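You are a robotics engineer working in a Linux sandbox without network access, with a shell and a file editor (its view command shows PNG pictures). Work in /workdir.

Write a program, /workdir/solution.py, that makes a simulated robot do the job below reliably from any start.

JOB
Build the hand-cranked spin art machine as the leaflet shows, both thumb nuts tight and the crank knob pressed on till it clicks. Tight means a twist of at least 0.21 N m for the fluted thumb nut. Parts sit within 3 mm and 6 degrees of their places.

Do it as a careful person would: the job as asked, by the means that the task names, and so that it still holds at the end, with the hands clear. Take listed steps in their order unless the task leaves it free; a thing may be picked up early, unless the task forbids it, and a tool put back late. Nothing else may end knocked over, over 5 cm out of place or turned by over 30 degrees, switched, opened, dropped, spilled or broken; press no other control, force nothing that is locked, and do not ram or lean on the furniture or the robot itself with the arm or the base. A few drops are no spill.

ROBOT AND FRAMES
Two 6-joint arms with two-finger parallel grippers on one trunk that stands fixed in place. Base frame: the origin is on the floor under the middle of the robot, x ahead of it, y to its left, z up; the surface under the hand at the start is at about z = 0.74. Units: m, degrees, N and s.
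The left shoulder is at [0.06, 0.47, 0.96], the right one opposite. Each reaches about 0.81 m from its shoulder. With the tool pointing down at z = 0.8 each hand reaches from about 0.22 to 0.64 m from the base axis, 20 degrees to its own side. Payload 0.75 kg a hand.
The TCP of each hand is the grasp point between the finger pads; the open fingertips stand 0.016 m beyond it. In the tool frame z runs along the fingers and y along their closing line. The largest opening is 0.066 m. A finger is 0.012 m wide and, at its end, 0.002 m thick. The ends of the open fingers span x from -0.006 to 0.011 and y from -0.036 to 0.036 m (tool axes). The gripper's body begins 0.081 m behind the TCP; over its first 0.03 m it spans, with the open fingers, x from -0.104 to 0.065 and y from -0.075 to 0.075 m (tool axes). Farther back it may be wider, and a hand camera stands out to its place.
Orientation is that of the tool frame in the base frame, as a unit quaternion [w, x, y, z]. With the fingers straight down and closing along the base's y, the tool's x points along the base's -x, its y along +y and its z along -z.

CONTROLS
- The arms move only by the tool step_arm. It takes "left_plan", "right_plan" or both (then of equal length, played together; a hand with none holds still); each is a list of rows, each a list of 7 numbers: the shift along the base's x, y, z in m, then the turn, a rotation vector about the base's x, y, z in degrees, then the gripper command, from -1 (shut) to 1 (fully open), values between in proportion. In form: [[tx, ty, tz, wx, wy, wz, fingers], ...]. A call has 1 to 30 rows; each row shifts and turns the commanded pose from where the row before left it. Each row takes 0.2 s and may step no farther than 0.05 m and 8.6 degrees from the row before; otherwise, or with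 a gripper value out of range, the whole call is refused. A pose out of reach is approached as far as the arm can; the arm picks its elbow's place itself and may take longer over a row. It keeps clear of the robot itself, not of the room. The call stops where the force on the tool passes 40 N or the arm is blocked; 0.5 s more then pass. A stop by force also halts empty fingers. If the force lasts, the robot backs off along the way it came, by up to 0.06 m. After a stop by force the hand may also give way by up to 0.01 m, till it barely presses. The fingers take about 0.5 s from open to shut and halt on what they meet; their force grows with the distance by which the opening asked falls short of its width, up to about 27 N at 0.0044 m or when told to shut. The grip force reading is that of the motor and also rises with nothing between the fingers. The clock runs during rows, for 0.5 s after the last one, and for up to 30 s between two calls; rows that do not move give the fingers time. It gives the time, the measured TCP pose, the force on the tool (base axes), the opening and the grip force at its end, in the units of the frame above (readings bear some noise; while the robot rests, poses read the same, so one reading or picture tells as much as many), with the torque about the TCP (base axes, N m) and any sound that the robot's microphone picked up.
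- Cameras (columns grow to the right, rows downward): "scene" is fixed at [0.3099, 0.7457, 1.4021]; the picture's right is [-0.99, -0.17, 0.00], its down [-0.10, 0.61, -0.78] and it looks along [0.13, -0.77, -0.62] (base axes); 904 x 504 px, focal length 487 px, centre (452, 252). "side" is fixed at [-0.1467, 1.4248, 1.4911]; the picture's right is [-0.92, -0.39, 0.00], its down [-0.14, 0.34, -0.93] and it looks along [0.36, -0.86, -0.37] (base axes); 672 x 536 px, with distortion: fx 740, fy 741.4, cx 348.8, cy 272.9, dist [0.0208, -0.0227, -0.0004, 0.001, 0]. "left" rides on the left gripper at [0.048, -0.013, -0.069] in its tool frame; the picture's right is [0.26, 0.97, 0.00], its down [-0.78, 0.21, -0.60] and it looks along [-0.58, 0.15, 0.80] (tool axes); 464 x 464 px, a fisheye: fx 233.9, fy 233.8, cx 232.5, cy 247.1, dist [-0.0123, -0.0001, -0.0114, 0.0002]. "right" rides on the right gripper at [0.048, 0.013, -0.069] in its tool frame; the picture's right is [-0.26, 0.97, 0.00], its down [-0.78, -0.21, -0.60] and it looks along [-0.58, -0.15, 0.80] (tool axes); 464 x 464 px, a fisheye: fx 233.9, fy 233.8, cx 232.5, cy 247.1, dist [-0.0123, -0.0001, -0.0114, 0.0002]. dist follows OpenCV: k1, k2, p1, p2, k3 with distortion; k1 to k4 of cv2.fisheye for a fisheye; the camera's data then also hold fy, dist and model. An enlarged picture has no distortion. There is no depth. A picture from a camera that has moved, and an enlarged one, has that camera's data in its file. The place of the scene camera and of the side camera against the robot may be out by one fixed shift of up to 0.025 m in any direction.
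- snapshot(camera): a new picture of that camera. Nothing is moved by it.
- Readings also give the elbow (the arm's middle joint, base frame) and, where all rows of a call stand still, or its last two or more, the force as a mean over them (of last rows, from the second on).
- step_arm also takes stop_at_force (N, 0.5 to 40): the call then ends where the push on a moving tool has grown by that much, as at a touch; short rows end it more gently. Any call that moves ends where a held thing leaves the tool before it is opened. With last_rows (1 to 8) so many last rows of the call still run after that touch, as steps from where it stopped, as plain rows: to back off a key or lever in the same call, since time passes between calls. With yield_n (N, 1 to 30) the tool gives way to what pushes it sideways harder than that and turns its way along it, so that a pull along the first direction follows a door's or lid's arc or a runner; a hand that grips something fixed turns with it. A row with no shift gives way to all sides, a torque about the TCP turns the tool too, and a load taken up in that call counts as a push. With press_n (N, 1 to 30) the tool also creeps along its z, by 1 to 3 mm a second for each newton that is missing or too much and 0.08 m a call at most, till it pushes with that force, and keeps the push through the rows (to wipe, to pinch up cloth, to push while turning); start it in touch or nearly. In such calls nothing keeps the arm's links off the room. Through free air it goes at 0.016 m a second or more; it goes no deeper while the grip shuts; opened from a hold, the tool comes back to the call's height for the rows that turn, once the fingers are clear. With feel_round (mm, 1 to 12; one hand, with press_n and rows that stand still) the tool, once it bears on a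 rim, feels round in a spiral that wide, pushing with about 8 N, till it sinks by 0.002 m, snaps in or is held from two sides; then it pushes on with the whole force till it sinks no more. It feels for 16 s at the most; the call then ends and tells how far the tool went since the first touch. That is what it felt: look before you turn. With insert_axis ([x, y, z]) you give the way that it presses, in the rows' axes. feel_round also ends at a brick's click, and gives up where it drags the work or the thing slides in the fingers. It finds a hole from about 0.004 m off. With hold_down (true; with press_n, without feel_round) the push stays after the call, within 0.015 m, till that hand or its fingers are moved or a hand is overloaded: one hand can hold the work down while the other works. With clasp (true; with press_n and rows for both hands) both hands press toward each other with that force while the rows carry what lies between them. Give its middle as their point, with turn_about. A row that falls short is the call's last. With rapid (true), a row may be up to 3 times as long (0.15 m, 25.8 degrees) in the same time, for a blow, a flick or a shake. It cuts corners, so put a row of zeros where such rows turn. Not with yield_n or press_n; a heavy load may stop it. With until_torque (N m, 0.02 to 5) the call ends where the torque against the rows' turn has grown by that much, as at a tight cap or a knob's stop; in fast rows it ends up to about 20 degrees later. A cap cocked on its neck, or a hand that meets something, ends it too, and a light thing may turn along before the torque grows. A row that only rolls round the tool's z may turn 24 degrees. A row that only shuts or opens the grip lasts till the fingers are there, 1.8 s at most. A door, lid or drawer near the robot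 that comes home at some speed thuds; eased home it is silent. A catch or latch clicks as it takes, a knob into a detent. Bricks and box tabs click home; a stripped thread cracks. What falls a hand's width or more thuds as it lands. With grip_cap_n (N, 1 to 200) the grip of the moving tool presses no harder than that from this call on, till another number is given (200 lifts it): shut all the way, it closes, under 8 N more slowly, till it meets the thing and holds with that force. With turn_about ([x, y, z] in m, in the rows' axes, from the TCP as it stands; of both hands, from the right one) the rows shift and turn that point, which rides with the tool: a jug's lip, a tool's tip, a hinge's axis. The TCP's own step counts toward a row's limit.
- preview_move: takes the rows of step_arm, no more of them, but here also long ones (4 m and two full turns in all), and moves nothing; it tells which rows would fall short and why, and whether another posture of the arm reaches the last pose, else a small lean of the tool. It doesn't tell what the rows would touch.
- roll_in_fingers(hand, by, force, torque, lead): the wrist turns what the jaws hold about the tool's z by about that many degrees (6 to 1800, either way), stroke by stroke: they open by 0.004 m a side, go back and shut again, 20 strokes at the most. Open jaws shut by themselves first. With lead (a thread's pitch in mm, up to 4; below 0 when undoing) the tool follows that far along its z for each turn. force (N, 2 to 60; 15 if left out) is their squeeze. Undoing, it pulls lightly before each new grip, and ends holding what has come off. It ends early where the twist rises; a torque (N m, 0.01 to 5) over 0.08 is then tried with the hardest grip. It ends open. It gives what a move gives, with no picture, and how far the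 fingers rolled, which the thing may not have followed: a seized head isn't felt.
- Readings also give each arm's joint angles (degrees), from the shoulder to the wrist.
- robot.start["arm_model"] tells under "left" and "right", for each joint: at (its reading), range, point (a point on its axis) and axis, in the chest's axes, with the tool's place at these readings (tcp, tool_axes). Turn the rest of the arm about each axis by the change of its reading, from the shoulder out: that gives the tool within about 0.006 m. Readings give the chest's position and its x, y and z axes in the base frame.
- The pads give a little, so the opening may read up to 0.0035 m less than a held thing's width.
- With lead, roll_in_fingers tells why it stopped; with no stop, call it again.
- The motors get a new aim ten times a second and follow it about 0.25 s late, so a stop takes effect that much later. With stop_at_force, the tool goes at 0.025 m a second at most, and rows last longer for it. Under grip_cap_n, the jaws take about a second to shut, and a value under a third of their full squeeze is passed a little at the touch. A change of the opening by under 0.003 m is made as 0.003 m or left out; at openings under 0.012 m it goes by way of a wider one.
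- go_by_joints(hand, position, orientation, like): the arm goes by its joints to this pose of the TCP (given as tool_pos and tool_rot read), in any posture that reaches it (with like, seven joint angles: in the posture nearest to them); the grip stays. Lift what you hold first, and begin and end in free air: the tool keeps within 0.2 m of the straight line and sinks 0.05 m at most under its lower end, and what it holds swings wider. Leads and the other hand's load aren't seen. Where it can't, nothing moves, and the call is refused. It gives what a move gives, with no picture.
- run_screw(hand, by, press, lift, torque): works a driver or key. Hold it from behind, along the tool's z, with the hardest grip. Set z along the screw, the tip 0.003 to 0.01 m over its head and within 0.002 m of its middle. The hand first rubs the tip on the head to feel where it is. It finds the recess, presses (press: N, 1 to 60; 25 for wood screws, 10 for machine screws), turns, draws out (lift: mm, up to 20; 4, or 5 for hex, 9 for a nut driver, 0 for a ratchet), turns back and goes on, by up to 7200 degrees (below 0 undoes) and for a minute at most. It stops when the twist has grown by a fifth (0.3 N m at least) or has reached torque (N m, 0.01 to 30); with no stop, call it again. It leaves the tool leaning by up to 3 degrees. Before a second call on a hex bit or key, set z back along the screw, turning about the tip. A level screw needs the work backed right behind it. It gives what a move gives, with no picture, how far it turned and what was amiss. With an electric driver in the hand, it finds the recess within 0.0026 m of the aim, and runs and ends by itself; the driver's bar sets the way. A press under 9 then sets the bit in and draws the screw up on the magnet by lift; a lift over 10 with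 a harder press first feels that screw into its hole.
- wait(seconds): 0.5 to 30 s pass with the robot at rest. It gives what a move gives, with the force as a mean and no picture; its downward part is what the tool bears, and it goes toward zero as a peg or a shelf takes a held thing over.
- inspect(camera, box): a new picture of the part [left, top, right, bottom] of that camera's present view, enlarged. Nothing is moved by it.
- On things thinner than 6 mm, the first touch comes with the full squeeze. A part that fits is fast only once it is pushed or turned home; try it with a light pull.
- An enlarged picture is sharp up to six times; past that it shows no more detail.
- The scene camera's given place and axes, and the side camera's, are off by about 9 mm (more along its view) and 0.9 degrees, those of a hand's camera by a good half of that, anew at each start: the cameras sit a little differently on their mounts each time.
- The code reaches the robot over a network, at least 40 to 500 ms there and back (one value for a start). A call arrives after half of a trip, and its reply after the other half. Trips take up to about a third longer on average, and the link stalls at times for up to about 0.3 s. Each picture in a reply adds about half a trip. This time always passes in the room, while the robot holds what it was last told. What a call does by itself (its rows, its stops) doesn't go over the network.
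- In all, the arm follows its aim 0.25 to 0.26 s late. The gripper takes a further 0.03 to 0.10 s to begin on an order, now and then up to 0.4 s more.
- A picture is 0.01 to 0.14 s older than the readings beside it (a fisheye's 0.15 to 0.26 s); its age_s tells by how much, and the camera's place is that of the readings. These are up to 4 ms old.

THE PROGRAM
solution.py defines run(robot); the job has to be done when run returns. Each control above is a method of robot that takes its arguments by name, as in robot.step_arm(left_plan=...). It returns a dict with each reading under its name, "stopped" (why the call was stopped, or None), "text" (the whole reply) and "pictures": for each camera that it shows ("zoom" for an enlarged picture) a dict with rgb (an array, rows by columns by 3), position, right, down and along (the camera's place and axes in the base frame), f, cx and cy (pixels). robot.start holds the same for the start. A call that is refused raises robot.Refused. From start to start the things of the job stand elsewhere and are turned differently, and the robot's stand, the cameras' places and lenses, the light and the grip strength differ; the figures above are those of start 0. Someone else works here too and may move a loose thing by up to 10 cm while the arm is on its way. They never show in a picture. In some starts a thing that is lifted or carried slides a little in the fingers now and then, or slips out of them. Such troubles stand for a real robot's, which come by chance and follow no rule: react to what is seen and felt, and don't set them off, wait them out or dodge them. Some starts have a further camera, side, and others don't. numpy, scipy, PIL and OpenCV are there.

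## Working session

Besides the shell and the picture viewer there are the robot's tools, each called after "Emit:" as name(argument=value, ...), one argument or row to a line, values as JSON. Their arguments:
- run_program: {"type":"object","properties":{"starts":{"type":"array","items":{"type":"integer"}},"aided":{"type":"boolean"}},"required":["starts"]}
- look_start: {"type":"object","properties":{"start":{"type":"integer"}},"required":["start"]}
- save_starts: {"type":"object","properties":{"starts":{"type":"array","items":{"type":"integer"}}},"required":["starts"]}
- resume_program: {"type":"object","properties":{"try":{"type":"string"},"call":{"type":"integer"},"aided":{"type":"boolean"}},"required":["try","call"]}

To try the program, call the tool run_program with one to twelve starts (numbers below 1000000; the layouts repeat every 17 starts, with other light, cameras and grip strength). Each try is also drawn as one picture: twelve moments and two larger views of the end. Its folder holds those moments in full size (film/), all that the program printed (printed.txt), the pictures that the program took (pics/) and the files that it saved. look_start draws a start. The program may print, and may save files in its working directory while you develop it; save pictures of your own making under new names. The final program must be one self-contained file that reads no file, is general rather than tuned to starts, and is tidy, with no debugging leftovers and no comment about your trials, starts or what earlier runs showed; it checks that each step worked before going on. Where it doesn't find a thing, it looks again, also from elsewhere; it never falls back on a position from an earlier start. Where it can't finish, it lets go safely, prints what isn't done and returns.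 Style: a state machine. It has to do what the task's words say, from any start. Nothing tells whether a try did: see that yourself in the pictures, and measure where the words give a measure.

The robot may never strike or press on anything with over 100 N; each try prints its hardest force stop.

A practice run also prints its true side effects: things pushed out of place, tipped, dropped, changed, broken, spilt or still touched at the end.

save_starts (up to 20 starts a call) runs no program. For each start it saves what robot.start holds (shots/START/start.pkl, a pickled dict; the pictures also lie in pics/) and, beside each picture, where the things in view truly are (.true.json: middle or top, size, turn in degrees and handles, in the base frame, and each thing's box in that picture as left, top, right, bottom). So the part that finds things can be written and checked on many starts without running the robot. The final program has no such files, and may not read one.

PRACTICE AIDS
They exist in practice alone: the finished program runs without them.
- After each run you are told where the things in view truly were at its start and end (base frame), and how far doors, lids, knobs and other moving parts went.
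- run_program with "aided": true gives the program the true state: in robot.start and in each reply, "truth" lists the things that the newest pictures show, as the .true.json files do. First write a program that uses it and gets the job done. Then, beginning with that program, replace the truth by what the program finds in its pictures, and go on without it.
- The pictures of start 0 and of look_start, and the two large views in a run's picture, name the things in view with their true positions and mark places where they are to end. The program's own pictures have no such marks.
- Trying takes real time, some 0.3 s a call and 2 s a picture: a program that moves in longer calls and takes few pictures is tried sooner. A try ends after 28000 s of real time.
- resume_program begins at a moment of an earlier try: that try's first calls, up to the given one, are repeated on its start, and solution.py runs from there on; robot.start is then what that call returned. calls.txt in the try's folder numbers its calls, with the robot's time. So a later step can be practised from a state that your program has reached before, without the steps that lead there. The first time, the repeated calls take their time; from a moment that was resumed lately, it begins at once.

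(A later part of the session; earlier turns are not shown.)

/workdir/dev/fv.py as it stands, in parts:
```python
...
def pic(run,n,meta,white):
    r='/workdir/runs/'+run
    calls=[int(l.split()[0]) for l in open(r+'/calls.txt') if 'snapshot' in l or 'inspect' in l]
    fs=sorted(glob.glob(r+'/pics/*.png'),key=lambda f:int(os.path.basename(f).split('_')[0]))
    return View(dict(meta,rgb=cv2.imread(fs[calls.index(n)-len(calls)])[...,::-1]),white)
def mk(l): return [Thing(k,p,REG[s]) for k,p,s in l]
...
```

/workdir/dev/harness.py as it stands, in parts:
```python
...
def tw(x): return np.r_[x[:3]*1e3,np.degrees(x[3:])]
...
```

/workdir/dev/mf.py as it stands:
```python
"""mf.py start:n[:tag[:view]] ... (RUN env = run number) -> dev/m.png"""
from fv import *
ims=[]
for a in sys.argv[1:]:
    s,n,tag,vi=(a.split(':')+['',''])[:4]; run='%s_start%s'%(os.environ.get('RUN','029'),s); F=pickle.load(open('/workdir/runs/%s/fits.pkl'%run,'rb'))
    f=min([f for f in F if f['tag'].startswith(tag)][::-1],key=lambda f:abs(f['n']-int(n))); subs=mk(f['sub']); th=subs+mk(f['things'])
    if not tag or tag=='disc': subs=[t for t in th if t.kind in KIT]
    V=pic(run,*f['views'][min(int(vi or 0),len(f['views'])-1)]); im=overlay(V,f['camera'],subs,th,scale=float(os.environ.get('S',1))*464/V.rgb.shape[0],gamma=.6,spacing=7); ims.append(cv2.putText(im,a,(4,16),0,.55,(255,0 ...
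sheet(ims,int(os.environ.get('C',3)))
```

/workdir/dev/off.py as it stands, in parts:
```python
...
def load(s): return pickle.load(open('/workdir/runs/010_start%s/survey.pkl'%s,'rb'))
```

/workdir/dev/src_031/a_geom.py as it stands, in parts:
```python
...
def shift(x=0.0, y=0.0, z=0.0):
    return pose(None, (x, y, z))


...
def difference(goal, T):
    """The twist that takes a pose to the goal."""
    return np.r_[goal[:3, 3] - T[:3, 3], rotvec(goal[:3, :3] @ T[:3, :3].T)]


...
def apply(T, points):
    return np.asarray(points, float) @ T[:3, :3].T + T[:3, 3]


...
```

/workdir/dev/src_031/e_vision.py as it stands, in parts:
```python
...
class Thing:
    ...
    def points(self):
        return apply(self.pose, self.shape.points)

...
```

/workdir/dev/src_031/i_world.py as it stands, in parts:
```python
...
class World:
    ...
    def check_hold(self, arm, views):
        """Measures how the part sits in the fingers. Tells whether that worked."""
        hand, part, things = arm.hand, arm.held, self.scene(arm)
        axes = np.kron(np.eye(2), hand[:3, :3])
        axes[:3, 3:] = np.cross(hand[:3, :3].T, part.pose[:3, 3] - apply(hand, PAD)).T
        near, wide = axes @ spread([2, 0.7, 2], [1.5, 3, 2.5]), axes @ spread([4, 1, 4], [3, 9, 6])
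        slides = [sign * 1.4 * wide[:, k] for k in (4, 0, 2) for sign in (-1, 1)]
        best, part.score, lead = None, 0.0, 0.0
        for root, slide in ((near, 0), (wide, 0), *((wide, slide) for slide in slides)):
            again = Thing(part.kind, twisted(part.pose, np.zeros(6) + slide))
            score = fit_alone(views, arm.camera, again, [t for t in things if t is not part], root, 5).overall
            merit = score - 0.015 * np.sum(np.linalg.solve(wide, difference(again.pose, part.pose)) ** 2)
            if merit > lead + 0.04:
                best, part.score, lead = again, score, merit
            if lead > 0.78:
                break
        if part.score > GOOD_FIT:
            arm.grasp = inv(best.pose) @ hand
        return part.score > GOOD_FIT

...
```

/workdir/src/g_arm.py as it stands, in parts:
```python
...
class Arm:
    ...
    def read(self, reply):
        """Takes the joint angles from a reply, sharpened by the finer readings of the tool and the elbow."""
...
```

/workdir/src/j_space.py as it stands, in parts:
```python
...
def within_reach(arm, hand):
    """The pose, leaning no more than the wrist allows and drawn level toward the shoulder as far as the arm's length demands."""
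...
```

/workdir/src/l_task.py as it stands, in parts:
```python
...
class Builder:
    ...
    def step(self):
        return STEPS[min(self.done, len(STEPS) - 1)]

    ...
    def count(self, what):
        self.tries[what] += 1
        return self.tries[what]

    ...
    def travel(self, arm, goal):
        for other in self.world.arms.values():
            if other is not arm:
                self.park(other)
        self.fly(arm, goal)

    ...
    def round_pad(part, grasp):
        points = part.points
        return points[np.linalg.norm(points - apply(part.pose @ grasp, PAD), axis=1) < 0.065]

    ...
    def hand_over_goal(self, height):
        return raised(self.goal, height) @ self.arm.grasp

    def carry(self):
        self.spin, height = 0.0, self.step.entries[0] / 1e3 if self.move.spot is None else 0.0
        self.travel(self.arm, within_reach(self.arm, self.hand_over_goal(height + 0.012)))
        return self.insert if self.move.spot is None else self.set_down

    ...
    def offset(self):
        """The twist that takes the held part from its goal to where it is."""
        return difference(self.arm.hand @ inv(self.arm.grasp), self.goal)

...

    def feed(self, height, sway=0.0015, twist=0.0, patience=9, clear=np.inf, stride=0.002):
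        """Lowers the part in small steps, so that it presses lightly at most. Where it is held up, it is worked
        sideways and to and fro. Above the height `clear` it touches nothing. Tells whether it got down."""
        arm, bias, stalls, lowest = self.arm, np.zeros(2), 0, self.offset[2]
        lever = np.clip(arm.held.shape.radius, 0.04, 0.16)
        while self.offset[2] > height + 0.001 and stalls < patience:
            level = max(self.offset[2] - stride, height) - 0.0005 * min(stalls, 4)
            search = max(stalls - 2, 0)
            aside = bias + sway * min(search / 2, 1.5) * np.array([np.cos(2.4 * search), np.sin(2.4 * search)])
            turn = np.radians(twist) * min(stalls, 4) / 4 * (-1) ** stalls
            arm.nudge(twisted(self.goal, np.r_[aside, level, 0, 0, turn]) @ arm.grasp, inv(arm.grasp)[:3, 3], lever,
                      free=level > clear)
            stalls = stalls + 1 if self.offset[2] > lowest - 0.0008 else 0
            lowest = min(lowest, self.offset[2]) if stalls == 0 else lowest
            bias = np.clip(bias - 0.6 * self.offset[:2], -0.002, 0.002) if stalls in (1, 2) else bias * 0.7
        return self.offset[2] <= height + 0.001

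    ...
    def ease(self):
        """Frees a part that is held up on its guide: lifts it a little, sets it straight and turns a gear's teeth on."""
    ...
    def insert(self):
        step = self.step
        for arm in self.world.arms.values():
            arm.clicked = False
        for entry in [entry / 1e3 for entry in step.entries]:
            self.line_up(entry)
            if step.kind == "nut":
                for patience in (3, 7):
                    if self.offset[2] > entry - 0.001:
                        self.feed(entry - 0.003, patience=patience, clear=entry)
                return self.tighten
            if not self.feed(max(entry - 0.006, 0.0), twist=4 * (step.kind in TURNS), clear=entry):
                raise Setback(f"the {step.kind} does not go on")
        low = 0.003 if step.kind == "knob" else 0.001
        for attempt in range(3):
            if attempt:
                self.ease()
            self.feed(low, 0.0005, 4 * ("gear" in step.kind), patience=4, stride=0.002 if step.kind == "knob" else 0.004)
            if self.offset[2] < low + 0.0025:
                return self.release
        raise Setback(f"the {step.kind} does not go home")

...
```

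```bash
cd /workdir/dev && RUN=031 S=1 C=3 python3 mf.py 75:875:hold:1 75:879:hold:1 75:899:hold:1 74:1160:hold:1 74:1164:hold:1 74:1185:hold:1 && cat rh.py; sed -n '/^class Fit/,$p' ../src/e_vision.py
```

```text
"""rh.py RUNGLOB [kind|n ...] : redo hold checks from the pose before; prints those that differ"""
from fv import *
import harness,types
harness.log=lambda *a:None; harness.snap=lambda *a:None
ims=[]; S=collections.defaultdict(list)
for r in sorted(glob.glob('/workdir/runs/%s*'%sys.argv[1])):
  run=os.path.basename(r); F=pickle.load(open(r+'/fits.pkl','rb'))
  L={int(m[1]):(int(m[2]),np.array(m[3].split(),float)) for m in re.finditer(r'(\d+) \d+s +hold \w+ (\d+) moved\(tool\) \[([^\]]*)\]',open(r+'/log.txt').read())}
  for f in F:
    if f['tag']=='hold' and (len(sys.argv)<3 or f['sub'][0][0] in sys.argv[2:] or str(f['n']) in sys.argv[2:]):
        t=mk(f['sub'])[0]; th=mk(f['things']); hand=[x for x in th if x.kind=='palm'][0].pose; s0,m0=L[f['n']]
        t.pose=hand@twisted(inv(hand)@t.pose,-np.r_[m0[:3]/1e3,np.radians(m0[3:])])
        arm=types.SimpleNamespace(hand=hand,held=t,camera=f['camera'],grasp=inv(t.pose)@hand,opening=0); b=arm.grasp
        W=World.__new__(World); W.scene=lambda a:th+[t]; V=[pic(run,*v) for v in f['views']]; t0=time.time()
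        ok=W.check_hold(arm,V); t.pose=hand@inv(arm.grasp); m=tw(difference(inv(arm.grasp),inv(b))); S[t.kind].append((s0,t.score*100))
        if np.abs(m-m0)[:3].max()>1.5 or np.abs(m-m0)[3:].max()>3.5 or t.score<.65:
            print(run[9:],f['n'],t.kind,'old',s0,m0,'new %.0f'%(t.score*100),m,flush=True)
            ims.append(cv2.putText(overlay(V[-1],f['camera'],[t],th+[t],scale=.6,gamma=.6,spacing=6),run[9:]+' %d'%f['n'],(4,16),0,.55,(255,0,0),1))
print({k:np.round(np.r_[np.median(v,0),np.min(v,0)]).astype(int).tolist() for k,v in S.items()})
if ims: sheet(ims[:20],5)
class Fit:
    """Moves the camera and the subjects till their edges lie on those in the views, which share one camera pose.

    The root spans the twists that are deemed possible: six rows for the camera, then six for each subject.
    The riders are things that move with the camera."""

    def __init__(self, views, camera, subjects, things, root, rounds=4, start=0.0, riders=()):
        self.camera, self.subjects, self.root, self.sway = camera, subjects, root, 0.0
        self.value, self.covariance = np.zeros(root.shape[1]), np.eye(root.shape[1])
        self.support, self.count = np.zeros(len(subjects)), np.zeros(len(subjects))
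        self.advance(self.value + start)
        grain = 1.5
        for turn in range(rounds):
            scene = things + [Thing(rider.kind, self.camera @ inv(camera) @ rider.pose, rider.shape) for rider in riders]
            edges = [e for e in (Edges(view, self.camera, subjects, scene) for view in views) if len(e.points)]
            if sum(len(e.points) for e in edges) < 6:
                return
            J = np.vstack([self.columns(e) for e in edges]) @ root
            self.sway = np.percentile(np.linalg.norm(J, axis=1), 90)
            reach = 3 + 2 * grain if turn else np.clip(3 * self.sway, 5, 70)
            score, offset = (np.vstack(part) for part in zip(*(e.search(reach) for e in edges)))
            owner = np.concatenate([e.owner for e in edges])
            trust = np.concatenate([np.where(e.border, 1.0, 0.5) for e in edges]) * rarity(edges, owner, len(subjects))
            step = np.zeros(len(self.value))
            if not turn:
                step, grain = vote(score, J, trust)
            best = np.argsort(-score, axis=1)[:, :8]
            score, offset = np.take_along_axis(score, best, 1), np.take_along_axis(offset, best, 1)
            self.count = np.bincount(owner, trust, len(subjects))
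            share = trust * np.minimum(INDEPENDENT_EDGES / self.count[owner], 1)
            for width in np.geomspace(grain, max(grain / 2.5, 0.6), 8):
                miss = offset - (J @ step)[:, None]
                near = score * np.exp(-0.5 * (miss / width) ** 2)
                weight = near / (near.sum(1, keepdims=True) + 0.15) * share[:, None] / (0.5 + 0.4 * width) ** 2
                information = J.T @ (J * weight.sum(1)[:, None]) + np.eye(len(step))
                step += np.linalg.solve(information, J.T @ (weight * miss).sum(1) - self.value - step)
            self.advance(step)
            self.covariance = np.linalg.inv(information)
            slack = np.concatenate([e.slack for e in edges])[:, None]
            match = np.minimum((score * np.exp(-0.5 * ((offset - (J @ step)[:, None]) / slack) ** 2)).max(1) * 2, 1)
            self.support = np.bincount(owner, match * trust, len(subjects)) / np.maximum(self.count, 1)
            moved = np.sqrt(np.mean((J @ step) ** 2))
            if moved < 0.4 and grain < 1.6:
                return
            grain = max(grain / 2, 1.0, min(moved / 4, 4))

    @property
    def overall(self):
        return self.support @ self.count / max(self.count.sum(), 20)

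    def columns(self, edges):
        """How far each edge point moves across its edge for each twist."""
        J = np.zeros((len(edges.points), len(self.subjects) + 1, 6))
        origins = np.array([thing.pose[:3, 3] for thing in self.subjects])[edges.owner]
        J[:, 0] = -np.c_[edges.gain, np.cross(edges.points - self.camera[:3, 3], edges.gain)]
        J[np.arange(len(J)), edges.owner + 1] = np.c_[edges.gain, np.cross(edges.points - origins, edges.gain)]
        return J.reshape(len(J), -1)

    def advance(self, step):
        self.value += step
        twists = (self.root @ step).reshape(-1, 6)
        self.camera = twisted(self.camera, twists[0])
        for thing, twist in zip(self.subjects, twists[1:]):
            thing.correct(twist)


def fit_alone(views, camera, thing, things, root, rounds=4):
    """Fits one thing from a known camera pose."""
    return Fit(views, camera, [thing], [thing, *(t for t in things if t is not thing)], np.vstack([0 * root, root]), rounds)
```

View /workdir/dev/m.png

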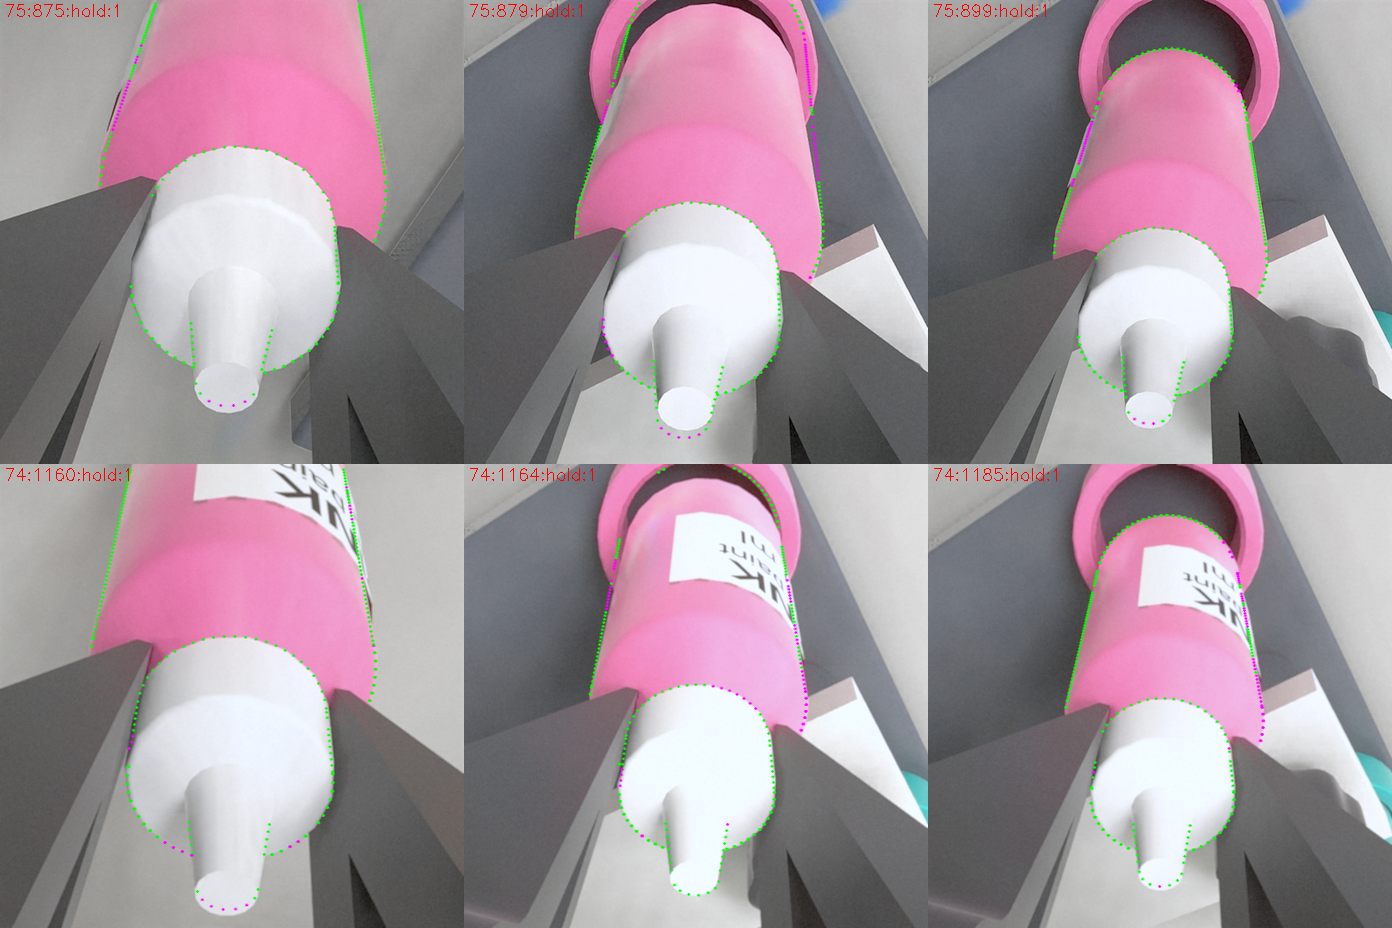

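```bash
cd /workdir && python3 - <<'E'
def sub(path,a,b):
    s=open(path).read(); assert s.count(a)==1,(path,a,s.count(a)); open(path,'w').write(s.replace(a,b))
sub('src/i_world.py','''for root, slide in ((near, 0), (wide, 0), *((wide, slide) for slide in slides)):''','''for trial, (root, slide) in enumerate([(near / 4, 0), (near, 0), (wide, 0), *((wide, slide) for slide in slides)]):''')
sub('src/i_world.py','''            if lead > 0.78:
''','''            if trial and lead > 0.78:
''')
E
cd dev && (timeout 560 python3 rh.py 031_start7[3-6] > /tmp/rh1.txt 2>&1 &  timeout 560 python3 rh.py 030_start5[1345] > /tmp/rh2.txt 2>&1; wait); cat /tmp/rh1.txt /tmp/rh2.txt | sed 's/  */ /g' | cut -c1-250
```

```text
73 426 pillar old 56 [0. 0. 0. 0. 0. 0.] new 54 [0. 0. 0. 0. 0. 0.]
75 807 teal bottle old 82 [ 0.4 -0.6 2.7 0.6 0.2 0. ] new 77 [ 0.69 -0.51 0.68 0.4 -0.2 -0.01]
75 879 pink bottle old 80 [ 6.7 -1.3 -0.1 1. 5.7 -0.5] new 86 [ 3.09 -1.73 0.11 1.37 2.62 0.2 ]
{'bush': [88, 88, 84, 85], 'crank gear': [85, 85, 83, 82], 'double gear': [78, 79, 70, 68], 'spindle gear': [86, 85, 78, 82], 'pillar': [90, 90, 56, 54], 'bridge': [88, 88, 66, 67], 'nut': [82, 81, 67, 65], 'teal bottle': [78, 77, 69, 68], 'pink bott
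51 531 bridge old 64 [ 0.2 0.1 -0.3 -0.1 0.1 0.1] new 65 [ 0.13 0.06 -0.11 -0.03 0.01 0.06]
51 571 bridge old 63 [ 0.1 0.1 -0.1 -0.3 0.2 0.1] new 64 [ 0.05 0.04 0.01 -0.14 0.07 0.04]
51 586 bridge old 63 [ 0.1 0.1 -0.2 -0.1 0.2 0.1] new 63 [ 0.06 0.06 -0.08 -0.04 0.11 0.06]
51 844 teal bottle old 71 [ 0.4 0.2 1.6 -0.3 0.3 0. ] new 72 [ 0.82 0.12 0.04 -0.12 0.15 0. ]
53 755 teal bottle old 66 [ 0. 0.2 -0.9 -0.2 0.2 0. ] new 64 [-0.75 0.32 -0.34 -0.32 -0.27 -0.01]
53 759 teal bottle old 64 [-0.1 -0.1 1.2 -0.1 0.2 0. ] new 63 [-0.08 -0.12 0.01 0.04 -0.1 0. ]
55 1139 knob old 64 [ 0. 0.1 -0.1 0. -0.1 -0. ] new 64 [-0.01 0.08 -0.06 -0. -0.03 -0.03]
{'bush': [88, 89, 81, 81], 'crank gear': [88, 86, 80, 78], 'double gear': [80, 79, 70, 70], 'spindle gear': [89, 89, 85, 85], 'pillar': [89, 89, 72, 72], 'bridge': [74, 75, 63, 63], 'nut': [82, 82, 77, 78], 'teal bottle': [75, 76, 64, 63], 'pink bott
```

```bash
cd /workdir && python3 - <<'E'
def sub(path,a,b):
    s=open(path).read(); assert s.count(a)==1,(path,a,s.count(a)); open(path,'w').write(s.replace(a,b))
sub('src/l_task.py','''        return points[np.linalg.norm(points - apply(part.pose @ grasp, PAD), axis=1) < 0.065]''','''        return points[(np.linalg.norm(points - apply(part.pose @ grasp, PAD), axis=1) < 0.065) | (part.shape.radius < 0.06)]''')
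E
cd dev && python3 lg.py 030_start53 870 910 hold; cat > q10.py <<'E'
from fv import *
import harness,types
harness.log=lambda *a:None; harness.snap=lambda *a:None
print({k:round(s.radius*1e3) for k,s in SHAPES.items()})
for run,n,good in (('031_start74',1164,1185),('031_start75',879,899),('030_start53',885,905)):
    F=[f for f in pickle.load(open('/workdir/runs/%s/fits.pkl'%run,'rb')) if f['tag']=='hold']
    f,g=(min(F,key=lambda f:abs(f['n']-k)) for k in (n,good))
    def parts(f):
        t=mk(f['sub'])[0]; th=mk(f['things']); return t,th,[x for x in th if x.kind=='palm'][0].pose
    t,th,hand=parts(f); t2,_,h2=parts(g)
    V=[pic(run,*v) for v in f['views']]
    for d in (0,.0007,-.0007):
        t.pose=hand@shift(x=d)@inv(h2)@t2.pose
        arm=types.SimpleNamespace(hand=hand,held=t,camera=f['camera'],grasp=inv(t.pose)@hand,opening=0); b=inv(t2.pose)@h2
        W=World.__new__(World); W.scene=lambda a:th+[t]
        W.check_hold(arm,V); print(run,f['n'],g['n'],round(t.score*100),tw(difference(inv(arm.grasp),inv(b))))
E
python3 q10.py
```

```text
883 hold True 82 moved(tool) [0.9 0.1 2.4 0.1 0.9 -0.1] open 17.6
887 hold True 87 moved(tool) [4.5 -1.4 -1.2 0.9 3.9 -0.7] open 17.6
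905 hold True 85 moved(tool) [-4.2 0.8 0.5 -0.7 -3.8 0.4] open 17.6
{'base': 200, 'bush': 14, 'pillar': 25, 'crank gear': 65, 'double gear': 56, 'spindle gear': 40, 'bridge': 181, 'nut': 21, 'teal bottle': 49, 'pink bottle': 49, 'bowl': 89, 'cradle': 66, 'canvas': 59, 'ring': 90, 'crank arm': 36, 'knob': 24, 'leaflet': 260}
031_start74 1164 1185 67 [ 0.79 -0.16 -0.25  0.16  0.59 -0.04]
031_start74 1164 1185 82 [ 4.31 -1.02 -0.17  0.95  3.87 -0.43]
031_start74 1164 1185 76 [ 5.4  -1.2  -0.24  1.1   4.81 -0.47]
031_start75 879 899 79 [ 7.04 -0.45  0.11  0.4   6.15 -0.09]
031_start75 879 899 80 [ 1.05 -0.62  0.51  0.49  1.03 -0.05]
031_start75 879 899 88 [ 1.41 -0.96  0.63  0.8   1.4   0.01]
030_start53 883 905 83 [-0.22  0.48  0.46 -0.26 -0.15  0.19]
030_start53 883 905 83 [-0.24  0.45  0.37 -0.26 -0.27  0.19]
030_start53 883 905 83 [-0.21  0.49  0.55 -0.27 -0.08  0.17]
```

```bash
cd /workdir && W=300 python3 dev/lg.py 031_start76 440 700 "hold|feed|SETB|EASE|sink|alone|obs|plan|PUT|home" | head -90
```

```text
469 feed to 1.0 True (-0.4 0.7|46.9)(-0.6 -0.1|45.9)(-0.6 0.3|43.5)(-0.1 -0.2|42.2)(0.0 -0.6|41.4)(-0.0 -0.3|40.3)(-0.0 -0.3|39.6)(0.2 -0.2|39.1)(0.1 0.1|37.7)(-0.2 0.2|35.9)(0.0 -0.0|34.5)(0.1 -0.2|34.2)(0.1 -0.2|33.2)(0.0 -0.1|32.4)(-0.2 -0.3|31.9)(-0.2 -0.3|31.7)(0.3 -0.1|31.2)(0.1 -0.3|30.4)(0.0
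469 RELEASE 7 pillar
474 obs l d [0.1 0 0 0 0. 0 ] base:93
474 alone pillar 70 [-0.6 0.4 0.8 0.3 0.3 0 ]
474 alone pillar 69 [-0.6 0.4 -5.1 0.2 0.3 0 ]
474 alone pillar 69 [-0.6 0.4 -10.9 0.2 0.3 0 ]
474 alone pillar 37 [0.1 0.1 -2.2 0.2 -0.6 0 ]
474 alone pillar 38 [0.5 0 -0.4 0.1 -1.4 0 ]
474 alone pillar 53 [1.1 -0.8 4.7 1.1 3. 0 ]
474 alone pillar 51 [-0.1 0.1 3.7 0.6 0.7 0 ]
474 alone pillar 50 [-0.3 0.1 -1.4 -0.2 -0.3 0 ]
474 alone pillar 49 [-0.4 0.2 -4.5 -0.1 -1.3 0 ]
474 alone pillar 28 [0.9 -1.1 1.6 0.2 -1.1 0 ]
474 plan 1.8 right bridge [526.6 -84.7] lean 14 seat cpu 0.7
478 obs r d [0.2 -0.2 0.2 0.1 0 0. ] base:81
478 obs r d [-0.5 -0.4 -0.1 0 0.1 0 ] crank arm:95 bridge:94
479 obs r d [0 -0.1 0 0 0 0 ] bridge:93
479 plan 1.5 right bridge [527. -84.5] lean 14 seat cpu 0.2
483 obs r d [0. 0 0.3 0 0 0 ] bridge:93
490 hold True 88 moved(tool) [0.2 -0.1 0.5 -0.1 -0.2 0 ] open 44.3
494 hold True 91 moved(tool) [0.3 0 -0.1 0.2 -0.1 -0.1] open 44.3
494 obs r d [-0.2 -0.1 -0.2 0 0 0.1] base:83
495 sink to 41.0 [0.7 0.4 40.5 0 0.1 0 ]
498 home 1.3 in 3 [-0.4 -0.9 -0.8 0 0.1 -0.2]
513 feed to 31.0 True (1.4 0.6|40.2)(-0.6 -0.4|39.6)(-2.1 0.6|39.5)(-1.4 0.9|39.0)(-2.2 -0.6|37.8)(-1.1 0.8|37.2)(-0.1 1.3|37.5)(-1.3 -0.8|36.3)(0.3 -0.1|35.5)(0.2 -0.3|35.1)(-0.6 0.0|34.5)(0.1 0.4|34.3)(0.1 0.0|33.5)(0.1 -0.0|33.0)(-0.2 -0.5|31.9) [-0.2 0.2 -0.8] F [-4. -5. 1.8]
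516 hold True 87 moved(tool) [-0.1 0 0. -0.1 -0.6 0 ] open 44.3
516 obs r d [-0.1 0 0.2 -0.1 0 0 ] base:81
517 sink to 29.0 [0.6 0.2 30.7 0.3 -0.3 0.3]
518 sink to 25.0 [-1.1 -0.4 24.3 -0.3 0.4 -0.3]
520 home 0.5 in 2 [-0.2 0.3 0.1 -0.1 0.1 0 ]
528 feed to 15.0 True (0.1 0.5|24.1)(-0.0 -0.0|22.8)(-0.2 -0.5|20.7)(-0.2 0.1|19.2)(0.6 0.8|17.9)(0.7 0.8|17.7)(0.8 0.7|17.5)(-0.5 -1.2|14.3) [0.1 0.4 0.4] F [-3.4 -3.5 0.9]
535 feed to 1.0 False (0.4 0.2|9.7)(0.7 0.2|6.9)(0.9 0.2|5.3)(0.9 0.3|4.8)(1.0 0.2|4.9)(1.0 0.2|4.9)(1.0 0.2|4.9) [0.3 -0.4 0 ] F [-0.2 -2.2 12. ]
536 sink to 7.9 [-0.2 0 6.5 0 0.2 0.1]
539 hold True 88 moved(tool) [0.2 0 -0.2 0.1 0 0.1] open 44.3
540 sink to 7.9 [-1. -1.1 6.1 -0.2 0.2 0 ]
543 home 1.4 in 3 [-0.4 -0.7 -2. 0 -0.1 0.2]
543 EASE 0.0
547 feed to 1.0 False (1.0 0.1|5.1)(1.0 0.1|5.1)(1.0 0.1|5.1)(1.0 0.1|5.1) [0.5 -0.4 -0.1] F [-0.5 -3.1 9.4]
548 sink to 8.1 [-0.8 -0.1 6.9 -0.2 -0.1 0.1]
551 hold True 88 moved(tool) [-0.3 0 0. 0 0.3 0 ] open 44.3
552 sink to 8.1 [-0.6 0.3 7.4 -0.1 0.3 -0.2]
555 home 0.8 in 3 [-0.3 0.1 -1. 0 0.1 0.2]
555 EASE 0.0
560 feed to 1.0 False (0.6 0.3|5.1)(0.7 0.3|5.1)(0.7 0.4|5.1)(0.7 0.2|5.0)(0.7 0.3|5.1) [0.5 -0.4 0 ] F [1.6 0.7 13.6]
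560 SETBACK the bridge does not go home
565 hold True 90 moved(tool) [0.2 0 -0.1 0 0.4 0 ] open 44.3
565 obs r d [0 -0.2 -0.2 0 0 0 ] base:78
566 sink to 45.0 [-1.3 -0.6 43.9 0 0 -0.2]
567 sink to 41.0 [0. 0.8 41. 0 0 -0.1]
572 feed to 31.0 True (-0.0 0.6|39.6)(0.2 0.5|39.3)(0.8 0.6|38.2)(0.2 -0.3|35.7)(-0.7 -0.8|30.6) [-0.6 0.4 0 ] F [-7.3 -7.1 1.1]
575 hold True 85 moved(tool) [0 0 -0.1 0 0. 0 ] open 44.3
575 obs r d [0.3 0.8 0.4 0.2 0.2 0 ] base:75
576 sink to 29.0 [1.2 0.7 28. 0 -0.2 0.3]
577 sink to 25.0 [-0.4 0 23.3 0 0.2 -0.1]
583 feed to 15.0 True (-0.4 -0.0|22.4)(-0.2 -0.2|20.8)(0.3 0.0|19.5)(0.5 -0.2|19.0)(-0.3 -0.1|17.1)(-0.2 -0.9|15.1) [-0.2 0 -0.1] F [-1.6 -1.4 3.1]
590 feed to 1.0 False (-0.1 -1.2|10.6)(0.8 -0.5|7.2)(1.1 0.8|5.2)(1.3 0.8|5.2)(1.3 0.8|5.2)(1.3 0.8|5.2)(1.2 0.7|5.1) [0.5 -0.4 -0.1] F [2.6 2.4 10. ]
591 sink to 8.1 [-0.3 -1.1 6.5 -0.1 -0.1 0.1]
594 hold True 89 moved(tool) [0.1 0 -0.1 0.1 0.1 0 ] open 44.3
595 sink to 8.1 [-0.6 -1.1 6.9 -0.2 0.2 -0.1]
598 home 1.3 in 3 [0.1 -0.7 -1.6 0 -0.1 0.2]
598 EASE 0.0
604 feed to 1.0 False (0.0 -0.8|5.2)(0.6 -0.6|3.2)(0.6 -0.4|3.2)(0.9 -0.0|3.2)(1.0 -0.1|3.2)(1.0 -0.1|3.2) [0. -0.3 0.1] F [-6.2 -6.9 5.8]
604 RELEASE 8 bridge
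609 obs r d [0 -0.7 -0.1 -0.2 -0.1 0 ] base:79
609 alone bridge 86 [0.6 -0.6 3.1 -0.5 0.3 0.1]
613 obs r d [-0.1 -0.4 -0.1 -0.1 0 0. ] base:78
613 alone bridge 85 [0.3 -0.6 3.4 -0.6 0 0 ]
617 obs r d [0.5 -0.3 -0.2 -0.1 0 0. ] base:75
617 alone bridge 84 [0.3 -0.1 3.3 -0.6 0.2 0.1]
617 SETBACK the bridge is not in its seat
619 plan 0.6 right bridge [403.3 -103.8] lean 1 seat cpu 0.2
622 obs r d [-0.1 0 -0.1 0 0 0 ] base:79
622 obs r d [0.1 0 -0.1 0 -0.1 -0.1] crank arm:86 bowl:98 ~knob:0 bridge:90
623 obs r d [0. 0 0 0 0. -0.] bridge:86
623 plan 0.2 right bridge [403.5 -104.5] lean 1 seat cpu 0.2
627 obs r d [0 -0.1 0.1 0 0 0 ] bridge:89
634 hold True 84 moved(tool) [-0.8 -0.1 -0.5 0 0.1 0.1] open 44.3
638 hold True 91 moved(tool) [-0.1 0 0 0 0 0 ] open 44.3
638 obs r d [-0.2 -0.1 -0.1 0 0 0 ] base:85
639 sink to 41.0 [-0.5 -0.7 40.5 -0.1 0.3 0.2]
642 home 0.9 in 3 [0.2 0.7 0 0.1 -0.1 -0.1]
647 feed to 31.0 True (-0.7 -0.3|38.9)(-1.1 -1.0|35.9)(-0.8 -0.7|33.9)(0.2 0.7|32.7)(0.8 1.3|31.6) [0.1 -0.1 0.1] F [4.4 5.3 2.1]
650 hold True 88 moved(tool) [0. 0 0 0.1 0 0 ] open 44.3
650 obs r d [-0.1 0 -0.1 0 0 0 ] base:88
651 sink to 29.0 [0.6 1. 29.6 0.1 -0.1 -0.5]
652 sink to 25.0 [-0.3 0.2 24.4 -0.2 0.1 0 ]
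657 feed to 15.0 True (-0.9 -0.5|20.9)(0.4 0.4|18.1)(0.9 0.3|17.9)(1.0 0.3|17.9)(0.4 -1.7|15.4) [0.2 -0.4 0.7] F [6.1 6.2 1.2]
668 feed to 1.0 False (0.9 -0.8|13.3)(0.2 -0.2|11.1)(0.7 -0.2|9.3)(1.0 -0.1|8.6)(0.8 -0.1|7.4)(0.8 -0.1|7.1)(0.4 -0.3|4.9)(0.5 -0.2|4.9)(0.5 -0.1|4.9)(0.6 -0.0|5.0)(0.6 -0.0|5.0) [0.5 -0.4 -0.2] F [-6.9 -9. 9.6]
669 sink to 8.0 [-0.2 -0.7 7.4 -0.1 0 -0.1]
672 hold True 90 moved(tool) [0 0 -0.1 0 0.2 0.1] open 44.3
```

```bash
cd /workdir && python3 - <<'E'
def sub(path,a,b):
    s=open(path).read(); assert s.count(a)==1,(path,a,s.count(a)); open(path,'w').write(s.replace(a,b))
sub('src/l_task.py','''        self.spin, height = 0.0, self.step.entries[0] / 1e3 if self.move.spot is None else 0.0
        self.travel(self.arm, within_reach(self.arm, self.hand_over_goal(height + 0.012)))
''','''        """Brings the part over its goal; a bottle higher, so that it stands out from its holder of the same colour."""
        self.spin, height = 0.0, self.step.entries[0] / 1e3 if self.move.spot is None else 0.0
        self.travel(self.arm, within_reach(self.arm, self.hand_over_goal(height + (0.04 if "bottle" in self.move.part.kind else 0.012))))
''')
E
W=240 python3 dev/lg.py 031_start76 672 700 "feed|SETB|EASE|alone|plan|PUT|CHOOSE"; echo; W=240 python3 dev/lg.py 030_start51 520 640 "feed|SETB|EASE|alone|plan|PUT|CHOOSE"; sed -n 25,66p src/d_parts.py
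```

```text
676 EASE 0.0
681 feed to 1.0 False (0.6 0.0|5.0)(0.7 -0.0|5.0)(0.7 -0.0|5.0)(0.7 -0.0|5.0)(0.7 -0.1|5.0) [0.2 -0.2 -0.1] F [-7.4 -8.7 8.5]
686 EASE 0.0
688 feed to 1.0 True (-0.6 -0.4|3.1)(-0.3 -0.4|1.6) [0.4 -0.4 -0.1] F [-6. -6. 2.5]
688 RELEASE 8 bridge
693 alone bridge 86 [-0.1 -0.1 1.1 0.1 -0.3 -0.2]
693 CHOOSE 9 nut
693 plan 0.7 right nut [265.8 -571.4] lean 0 seat cpu 0.7
698 plan 0.3 right nut [265.8 -571. ] lean 0 seat cpu 0.6

542 feed to 31.0 True (0.9 0.6|38.3)(0.8 -0.0|36.1)(-0.3 0.1|33.0)(1.2 1.1|32.2)(1.2 0.8|32.0)(0.7 -0.9|31.7) [0.1 0 -1.1] F [1.1 1.4 -0.7]
556 feed to 15.0 True (-0.2 -0.2|20.9)(1.5 1.2|21.4)(0.2 0.5|20.6)(1.1 0.8|18.0)(0.9 -1.2|18.2)(0.7 -0.2|17.2)(0.3 -0.0|16.0)(-0.5 -0.9|14.3) [-0.1 -0.1 -0.2] F [-2.8 -4.4 1.7]
567 feed to 1.0 False (0.6 -0.1|11.9)(0.8 0.1|10.2)(0.8 0.0|8.7)(0.7 0.1|7.7)(0.6 0.2|6.1)(0.9 0.1|5.3)(1.0 0.1|5.0)(0.9 0.1|4.8)(0.9 0.1|5.1)(0.9 0.2|4.8)(0.9 0.4|4.7) [0.2 -0.3 0 ] F [-9.5 -11.9 6.7]
575 EASE 0.0
582 feed to 1.0 False (0.3 0.1|6.1)(0.5 0.1|5.7)(0.9 0.1|4.8)(1.0 0.1|4.9)(1.0 0.1|4.9)(1.1 0.0|4.8)(1.0 0.1|4.8) [0.2 -0.3 0 ] F [-7.8 -9.4 5. ]
587 EASE 0.0
593 feed to 1.0 False (0.5 0.1|5.8)(0.6 0.2|4.7)(0.6 0.2|5.0)(0.9 0.2|4.9)(0.8 0.2|5.0)(0.9 0.3|4.7) [0.1 -0.3 0 ] F [-8. -6.2 9.8]
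593 SETBACK the bridge does not go home
606 feed to 31.0 True (0.5 -0.1|39.2)(-0.4 -2.3|34.7)(-0.5 -1.7|31.7) [-0.5 0.3 0.1] F [-8.2 -7.3 1.8]
622 feed to 15.0 True (0.5 1.0|24.9)(-0.1 -0.9|21.0)(0.4 0.2|21.3)(0.4 -0.2|19.4)(0.3 0.0|19.0)(-0.1 -0.4|18.1)(-0.1 0.6|17.6)(-0.8 -0.4|16.6)(-0.3 -1.5|14.9) [-0.3 0.2 0 ] F [-11.1 -10.9 0.7]
630 feed to 1.0 True (0.5 0.0|12.9)(0.6 0.0|11.1)(-0.0 0.4|9.0)(-0.0 0.2|8.2)(-0.2 -0.2|4.4)(0.5 0.3|3.8)(0.3 -0.1|2.3)(-0.0 -0.0|1.3) [0.1 0.1 0 ] F [6.6 7.6 -1.3]
630 RELEASE 8 bridge
635 alone bridge 94 [-0.1 0 0.9 0 0 -0.2]
635 CHOOSE 9 nut
635 plan 0.4 right nut [340.6 -334. ] lean 0 seat cpu 0.6
639 plan 0.0 right nut [340.6 -333.7] lean 0 seat cpu 0.6


def base_solids():
    solids = [Solid("slate", block(3, PLATE_TOP - 0.7, 360, 143.6)),
              Solid("slate", block(PLATE_TOP - 0.7, PLATE_TOP, 360, 143.6, taper=0.7))]
    for colour, y in (("teal", HOLDER_Y), ("pink", -HOLDER_Y)):
        solids += turned(colour, [(PLATE_TOP, 20.5), (HOLDER_TOP - 0.9, 20.5), (HOLDER_TOP, 19.6)],
                         [(PLATE_TOP, 15.6), (HOLDER_TOP - 0.9, 15.6), (HOLDER_TOP, 16.5)], (-STUD_X, y))
    for x in (-STUD_X, STUD_X):
        solids += turned("steel", [(PLATE_TOP, 4), (STUD_TOP - 1.5, 4), (STUD_TOP, 2.8)], at=(x, 0))
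    for x in (SPINDLE_X, MIDDLE_X, CRANK_X):
        solids += turned("steel", [(PLATE_TOP, 3), (PIN_TOP - 1.3, 3), (PIN_TOP, 1.7)], at=(x, 0))
    return solids


def bridge_solids():
    holes = [Cone(0, 8, r, at=(x, 0)) for x, r in ((-STUD_X, 4.7), (STUD_X, 4.7), (SPINDLE_X, 8.7), (CRANK_X, 8.7))]
    boss = turned("white", [(8, 14), (18.5, 14), (20, 12.5)], [(8, 8.7), (20, 8.7)], (SPINDLE_X, 0))
    return [Solid("white", block(0, 8, 352.4, 45.2), *holes), *boss]


def nut_solids():
    lobe = [(x, side * y, z) for x, y, z in ((12, 5, 6), (12, 5, 19.8), (15.4, 1.8, 7.3), (15.4, 1.8, 18.5),
                                             (14.2, 1.8, 6), (14.2, 1.8, 19.8)) for side in (-1, 1)]
    return [Solid("black", Cone(0, 6, 8.9), Cone(0, 6, 4)), Solid("black", Cone(6, 19.8, 13.5), Cone(6, 19.8, 6)),
            Solid("brass", Cone(6, 19.8, 6), Cone(6, 19.8, 3.9)),
            *[Solid("black", Hull(np.array(lobe) @ rot_z(45 * k).T)) for k in range(8)]]


def bottle_solids(colour):
    return turned(colour, [(0, 14), (1, 14.9), (56, 14.9), (64, 9.2)]) + \
        turned("white", [(64, 9.4), (74.5, 9.4), (76, 4), (88, 2.5)])


def cradle_solids():
    solids = [Solid("purple", Cone(0, 13, 17)), Solid("purple", block(13, 17, 109.8, 57.4))]
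    for end in (-1, 1):
        solids.append(Solid("purple", block(17, 24, 3.6, 57.4, (end * 53.1, 0))))
        solids += [Solid("purple", block(17, 24, 33, 2.4, (end * 34.8, side * 27.5))) for side in (-1, 1)]
    return solids
```

```bash
cd /workdir && python3 - <<'E'
def sub(path,a,b):
    s=open(path).read(); assert s.count(a)==1,(path,a,s.count(a)); open(path,'w').write(s.replace(a,b))
sub('src/l_task.py','''twist=0.0, patience=9, clear=np.inf, stride=0.002):''','''twist=0.0, patience=9, clear=np.inf, stride=0.002, bias=np.zeros(2)):''')
sub('src/l_task.py','''        arm, bias, stalls, lowest = self.arm, np.zeros(2), 0, self.offset[2]
''','''        arm, stalls, lowest = self.arm, 0, self.offset[2]
''')
sub('src/l_task.py','''        low = 0.003 if step.kind == "knob" else 0.001
        for attempt in range(3):
            if attempt:
                self.ease()
            self.feed(low, 0.0005, 4 * ("gear" in step.kind), patience=4, stride=0.002 if step.kind == "knob" else 0.004)
''','''        low, stride = (0.003, 0.002) if step.kind == "knob" else (0.001, 0.004)
        for attempt in range(3):
            away = np.clip(-self.offset[:2], -0.0012, 0.0012) * bool(attempt)
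            if attempt:
                self.ease()
            self.feed(low, 0.0005 + 0.0005 * attempt, 4 * ("gear" in step.kind), 4 + attempt, stride=stride, bias=away)
''')
E
python3 dev/lg.py 031_start74 | cut -c1-600;  W=200 python3 dev/lg.py 031_start74 750 930 "hold|SETB|DROP|found|plan|PUT|TOPP|SET_D|doubt|SEARCH|nut:"
```

```text
031_start74 |4@246 feed14@293 ease |7@421 
   440 DROP pillar 7 [488.5 160.2 846.6] 
   454(709s) SETBACK the pillar is not in its seat
   search sd |9@603 
   622 DROP nut 7 [ 486.2 -158.9 839.3] 
   636(1028s) SETBACK the nut is not in its seat
   search tw0.35 |10@756 search sd topple search sd 
   923 DROP nut 4 [442.6 76.8 837.8] search search tw0.40 |11@1037 sd |12@1111 sd feed12@1180 
   1180(2145s) SETBACK the pink bottle does not go on
   |14@1242 sd 
   1298 DROP cradle 2 [330.8 -55.1 862.4] search |15@1347 sd |18@1486 sd snap 
   1591(2833s) END done 19 real 4699 cpu 563 rss 248
756 plan 13.1 right nut [474.7 -324.6] lean 21 spot [318.4 -212.3] tilt 111 cpu 6.1
760 obs r d [-0.1 0.1 -0.3 0.1 -0.1 0 ] cradle:86 teal bottle:99 canvas:100 ~nut:46
761 obs r d [0. 0 0. 0 0. 0.] ~nut:48
768 found [] missing ['nut'] truth []
768 SEARCH 10 nut
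777 found [] missing ['nut'] truth []
785 found [] missing ['nut'] truth []
793 found [] missing ['nut'] truth []
798 found [] missing ['nut'] truth []
805 found [] missing ['nut'] truth []
813 obs r d [0. -0.1 0 0 0 0. ] nut:72
813 found [('nut', 72, (352, -103, 754), 145, 'P')] missing [] truth []
813 plan 17.6 right nut [346.6 -103.5] lean 20 spot [316.4 -112.9] tilt 78 cpu 1.8
816 obs r d [-0.3 -0.3 0 0 0 -0.1] cradle:88 crank arm:64 canvas:100 ~knob:26 ~nut:57
816 doubted knob [270.1 -262.9]
817 obs r d [0. 0 0. 0 0. 0.] ~nut:43
823 obs r d [0. 0 0. 0 0. 0.] ~nut:66
823 found [('nut', 66, (356, -101, 760), 118, 'P')] missing [] truth []
823 plan 12.2 right nut [363.6 -105.5] lean 50 spot [318.7 -237.7] tilt 28 cpu 1.5
826 obs r d [0.2 0.5 0.2 0 -0.1 0.1] cradle:92 canvas:90 pink bottle:93 nut:86
827 obs r d [0. 0 0 0 0 0.] nut:81
827 plan 12.3 right nut [362.8 -105.8] lean 52 spot [318.7 -237.7] tilt 28 cpu 2.0
831 obs r d [0.1 0.1 -0.2 0 0. 0 ] nut:81
840 hold True 85 moved(tool) [-0.9 0 -0.8 0 -0.9 -0.1] open 27.7
841 SET_DOWN 10 nut
844 hold True 86 moved(tool) [0.1 0 -0.1 -0.5 0.2 0.3] open 27.7
847 TOPPLE 10 nut
850 SEARCH 10 nut
859 found [] missing ['nut'] truth []
867 found [] missing ['nut'] truth []
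874 obs r d [0 -0.1 -0.3 0 0 0 ] nut:76
874 found [('nut', 76, (318, -238, 750), 0)] missing [] truth []
874 plan 2.3 right nut [318.1 -237.5] lean 0 spot [318.6 -32. ] tilt 0 cpu 0.7
877 obs r d [-0.4 -0.3 -0.3 0 0. 0 ] cradle:96 teal bottle:90 ~canvas:100 ~pink bottle:0 nut:85
878 obs r d [0 -0.1 -0.4 0 0 0 ] nut:70
878 plan 2.1 right nut [318.3 -236.9] lean 0 spot [318.6 -32. ] tilt 0 cpu 0.6
882 obs r d [0.1 -0.1 -0.1 0 0 0 ] nut:81
890 hold True 83 moved(tool) [0.9 0.1 0.7 -0.6 1.9 -0.3] open 29.4
891 SET_DOWN 10 nut
894 hold True 85 moved(tool) [0. -0.1 -0.1 0.2 -0.2 0.2] open 29.4
904 obs r d [0.1 -0.1 0.2 0 0 0 ] crank arm:94 bowl:96 knob:91 nut:77
905 obs r d [0. 0 -0.1 0 0 0 ] nut:66
905 plan 0.4 left nut [318.9 -31.2] lean 0 seat cpu 0.3
909 obs l d [-0.1 -0.3 0 0 0 0.1] cradle:87 crank arm:80 ~canvas:0 nut:84
910 obs l d [0 0 -0.3 0 0 0 ] nut:70
910 plan 0.0 left nut [318.9 -31. ] lean 0 seat cpu 0.3
914 obs l d [0.1 -0.1 -0.2 0 0 0 ] nut:81
921 hold True 80 moved(tool) [0.9 0 0.8 -0.6 1.5 0.5] open 29.6
923 DROP nut 4 [442.6 76.8 837.8]
923 SETBACK injected
925 SEARCH 10 nut
```

```bash
cd /workdir && W=200 python3 dev/lg.py 031_start77 570 770 "hold|SETB|DROP|found|plan|PUT|TOPP|SET_D|doubt|SEARCH|nut:|feed"
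```

```text
578 plan 3.2 right nut [225. -308.5] lean 8 spot [255.5 21.2] tilt 0 cpu 0.7
582 obs r d [-0.5 0 0.1 0 0. 0 ] canvas:100 cradle:99 nut:78
583 obs r d [0 0 -0.2 0 0 0 ] nut:67
583 plan 2.8 right nut [225.2 -308.6] lean 8 spot [255.5 21.2] tilt 0 cpu 0.6
587 obs r d [-0.2 -0.1 0.2 0 0 0. ] nut:78
594 hold True 76 moved(tool) [-0.6 0 0.2 0 0.5 0 ] open 29.6
595 SET_DOWN 10 nut
598 hold True 79 moved(tool) [0. 0 0 -0.1 0 -0.1] open 29.6
601 feed to 0.0 False (1.5 1.0|7.6)(-0.2 0.3|7.5) [0.1 0.1 -0.1] F [-0.7 -2. 3. ]
606 obs r d [-0.2 -0.2 0.1 -0.1 0 0.1] bowl:100 knob:87 ~nut:46
606 doubted nut [255.5 21.2]
607 found [] missing ['nut']
607 SEARCH 10 nut
612 found [] missing ['nut']
617 found [] missing ['nut']
621 found [] missing ['nut']
627 found [('knob', 73, (165, -33, 752), 87)] missing ['nut']
630 found [] missing ['nut']
633 found [] missing ['nut']
637 found [('knob', 56, (310, -337, 752), 87)] missing ['nut']
641 found [] missing ['nut']
644 found [] missing ['nut']
649 found [] missing ['nut']
649 SEARCH 10 nut
655 obs l d [-0.4 0.1 -0.7 0 -0.2 0 ] knob:93 nut:80
655 found [('knob', 93, (257, 100, 752), 87), ('nut', 80, (248, 29, 753), 48)] missing [] truth []
655 plan 6.3 left nut [253.8 24.1] lean 13 spot [436.4 201.3] tilt 0 cpu 7.0
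658 obs l d [0.8 -0.3 0.4 0 0 0 ] knob:80 nut:84
659 obs l d [0 0.1 -0.3 0 0 0 ] nut:76
659 plan 5.9 left nut [253.5 24.3] lean 13 spot [466.4 261.3] tilt 0 cpu 3.1
663 obs l d [0.2 -0.1 -0.1 0 0 0 ] nut:77
673 hold True 80 moved(tool) [-0.5 0.1 0.5 -0.2 -2.5 -0.2] open 29.6
674 SET_DOWN 10 nut
677 hold True 79 moved(tool) [0 0 0.1 0.5 -0.1 0.7] open 29.6
680 feed to 0.0 True (-2.1 -0.4|3.5)(-0.2 -1.5|0.4) [0.2 0 -0.2] F [-13.5 4.8 4.1]
685 obs l d [0.8 0.4 0.5 -0.1 0.1 -0.1] bowl:78 crank arm:87 knob:61 nut:80
686 obs l d [0. 0 0.1 0 0 0 ] nut:78
686 plan 0.4 left nut [466.4 260.7] lean 0 seat cpu 0.3
689 obs l d [0.4 0.1 -0.3 0 0.1 0 ] crank arm:86 ring:93 nut:86
690 obs l d [0. 0 -0.2 0 0 0 ] nut:71
690 plan 0.0 left nut [465.7 260.5] lean 0 seat cpu 0.3
694 obs l d [0.1 0 -0.5 0 0 0 ] nut:79
702 hold True 85 moved(tool) [1.5 -0.3 -0.3 0.9 1.5 0.8] open 29.6
706 hold True 84 moved(tool) [0.1 -0.1 -0.2 0.4 -0.1 -0.4] open 29.6
713 feed to 7.0 False (-0.8 -0.9|12.6)(-0.7 0.1|8.7)(-0.7 0.1|8.6)(-0.7 0.1|8.6)(-0.6 0.1|8.5) [0.4 0.2 -0.1] F [-3.1 2.5 7.4]
767 plan 4.6 left knob [274.8 97. ] lean 3 spot [495.9 261.5] tilt 87 cpu 5.7
```

```bash
cd /workdir/dev && RUN=031 S=1.4 C=2 python3 mf.py 77:598:hold:0 77:606:obs:0 ; cd ..; W=200 python3 dev/lg.py 031_start77 594 607; grep -n "found" runs/031_start77/log.txt | head -12 | cut -c1-330
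```

```text
594 hold True 76 moved(tool) [-0.6 0 0.2 0 0.5 0 ] open 29.6
594 CARRY 10 nut
595 SET_DOWN 10 nut
598 hold True 79 moved(tool) [0. 0 0 -0.1 0 -0.1] open 29.6
599 sink to 5.0 [2.2 0.8 7.7 0.3 -0.4 -0.1]
601 feed to 0.0 False (1.5 1.0|7.6)(-0.2 0.3|7.5) [0.1 0.1 -0.1] F [-0.7 -2. 3. ]
601 RELEASE 10 nut
606 obs r d [-0.2 -0.2 0.1 -0.1 0 0.1] bowl:100 knob:87 ~nut:46
606 doubted nut [255.5 21.2]
607 found [] missing ['nut']
607 CHOOSE 10 nut
607 SEARCH 10 nut
16:38 50s   found [('canvas', 97, (245, -453, 748), 0), ('pink bottle', 96, (388, -577, 784), 0), ('cradle', 91, (341, -297, 752), 0), ('double gear', 73, (404, -446, 756), 0), ('bush', 84, (277, -68, 744), 0), ('nut', 76, (223, -18, 750), 0), ('nut', 80, (225, -309, 750), 0)] missing ['bush', 'pillar', 'crank gear', 'spindle ge
19:42 61s   found [('teal bottle', 90, (440, -335, 784), 0), ('bridge', 87, (547, -56, 750), 0), ('crank gear', 78, (546, -382, 767), 0), ('spindle gear', 89, (529, -527, 775), 0)] missing ['bush', 'pillar', 'bowl', 'ring', 'crank arm', 'knob']
21:47 69s   found [] missing ['bush', 'pillar', 'bowl', 'ring', 'crank arm', 'knob']
24:51 76s   found [] missing ['bush', 'pillar', 'bowl', 'ring', 'crank arm', 'knob']
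28:60 86s   found [('bowl', 90, (304, 373, 766), 0), ('pillar', 97, (268, 52, 760), 0), ('bush', 96, (201, 185, 744), 0), ('pillar', 88, (267, -168, 761), 0), ('knob', 92, (257, 100, 752), 87), ('crank arm', 76, (369, 225, 754), 0), ('bush', 83, (258, 241, 744), 0)] missing ['ring']
32:63 96s   found [('ring', 86, (681, 311, 748), 0)] missing []
34:66 102s   found [] missing []
37:69 107s   found [] missing []
314:607 889s   found [] missing ['nut']
319:612 903s   found [] missing ['nut']
322:617 911s   found [] missing ['nut']
325:621 919s   found [] missing ['nut']
```

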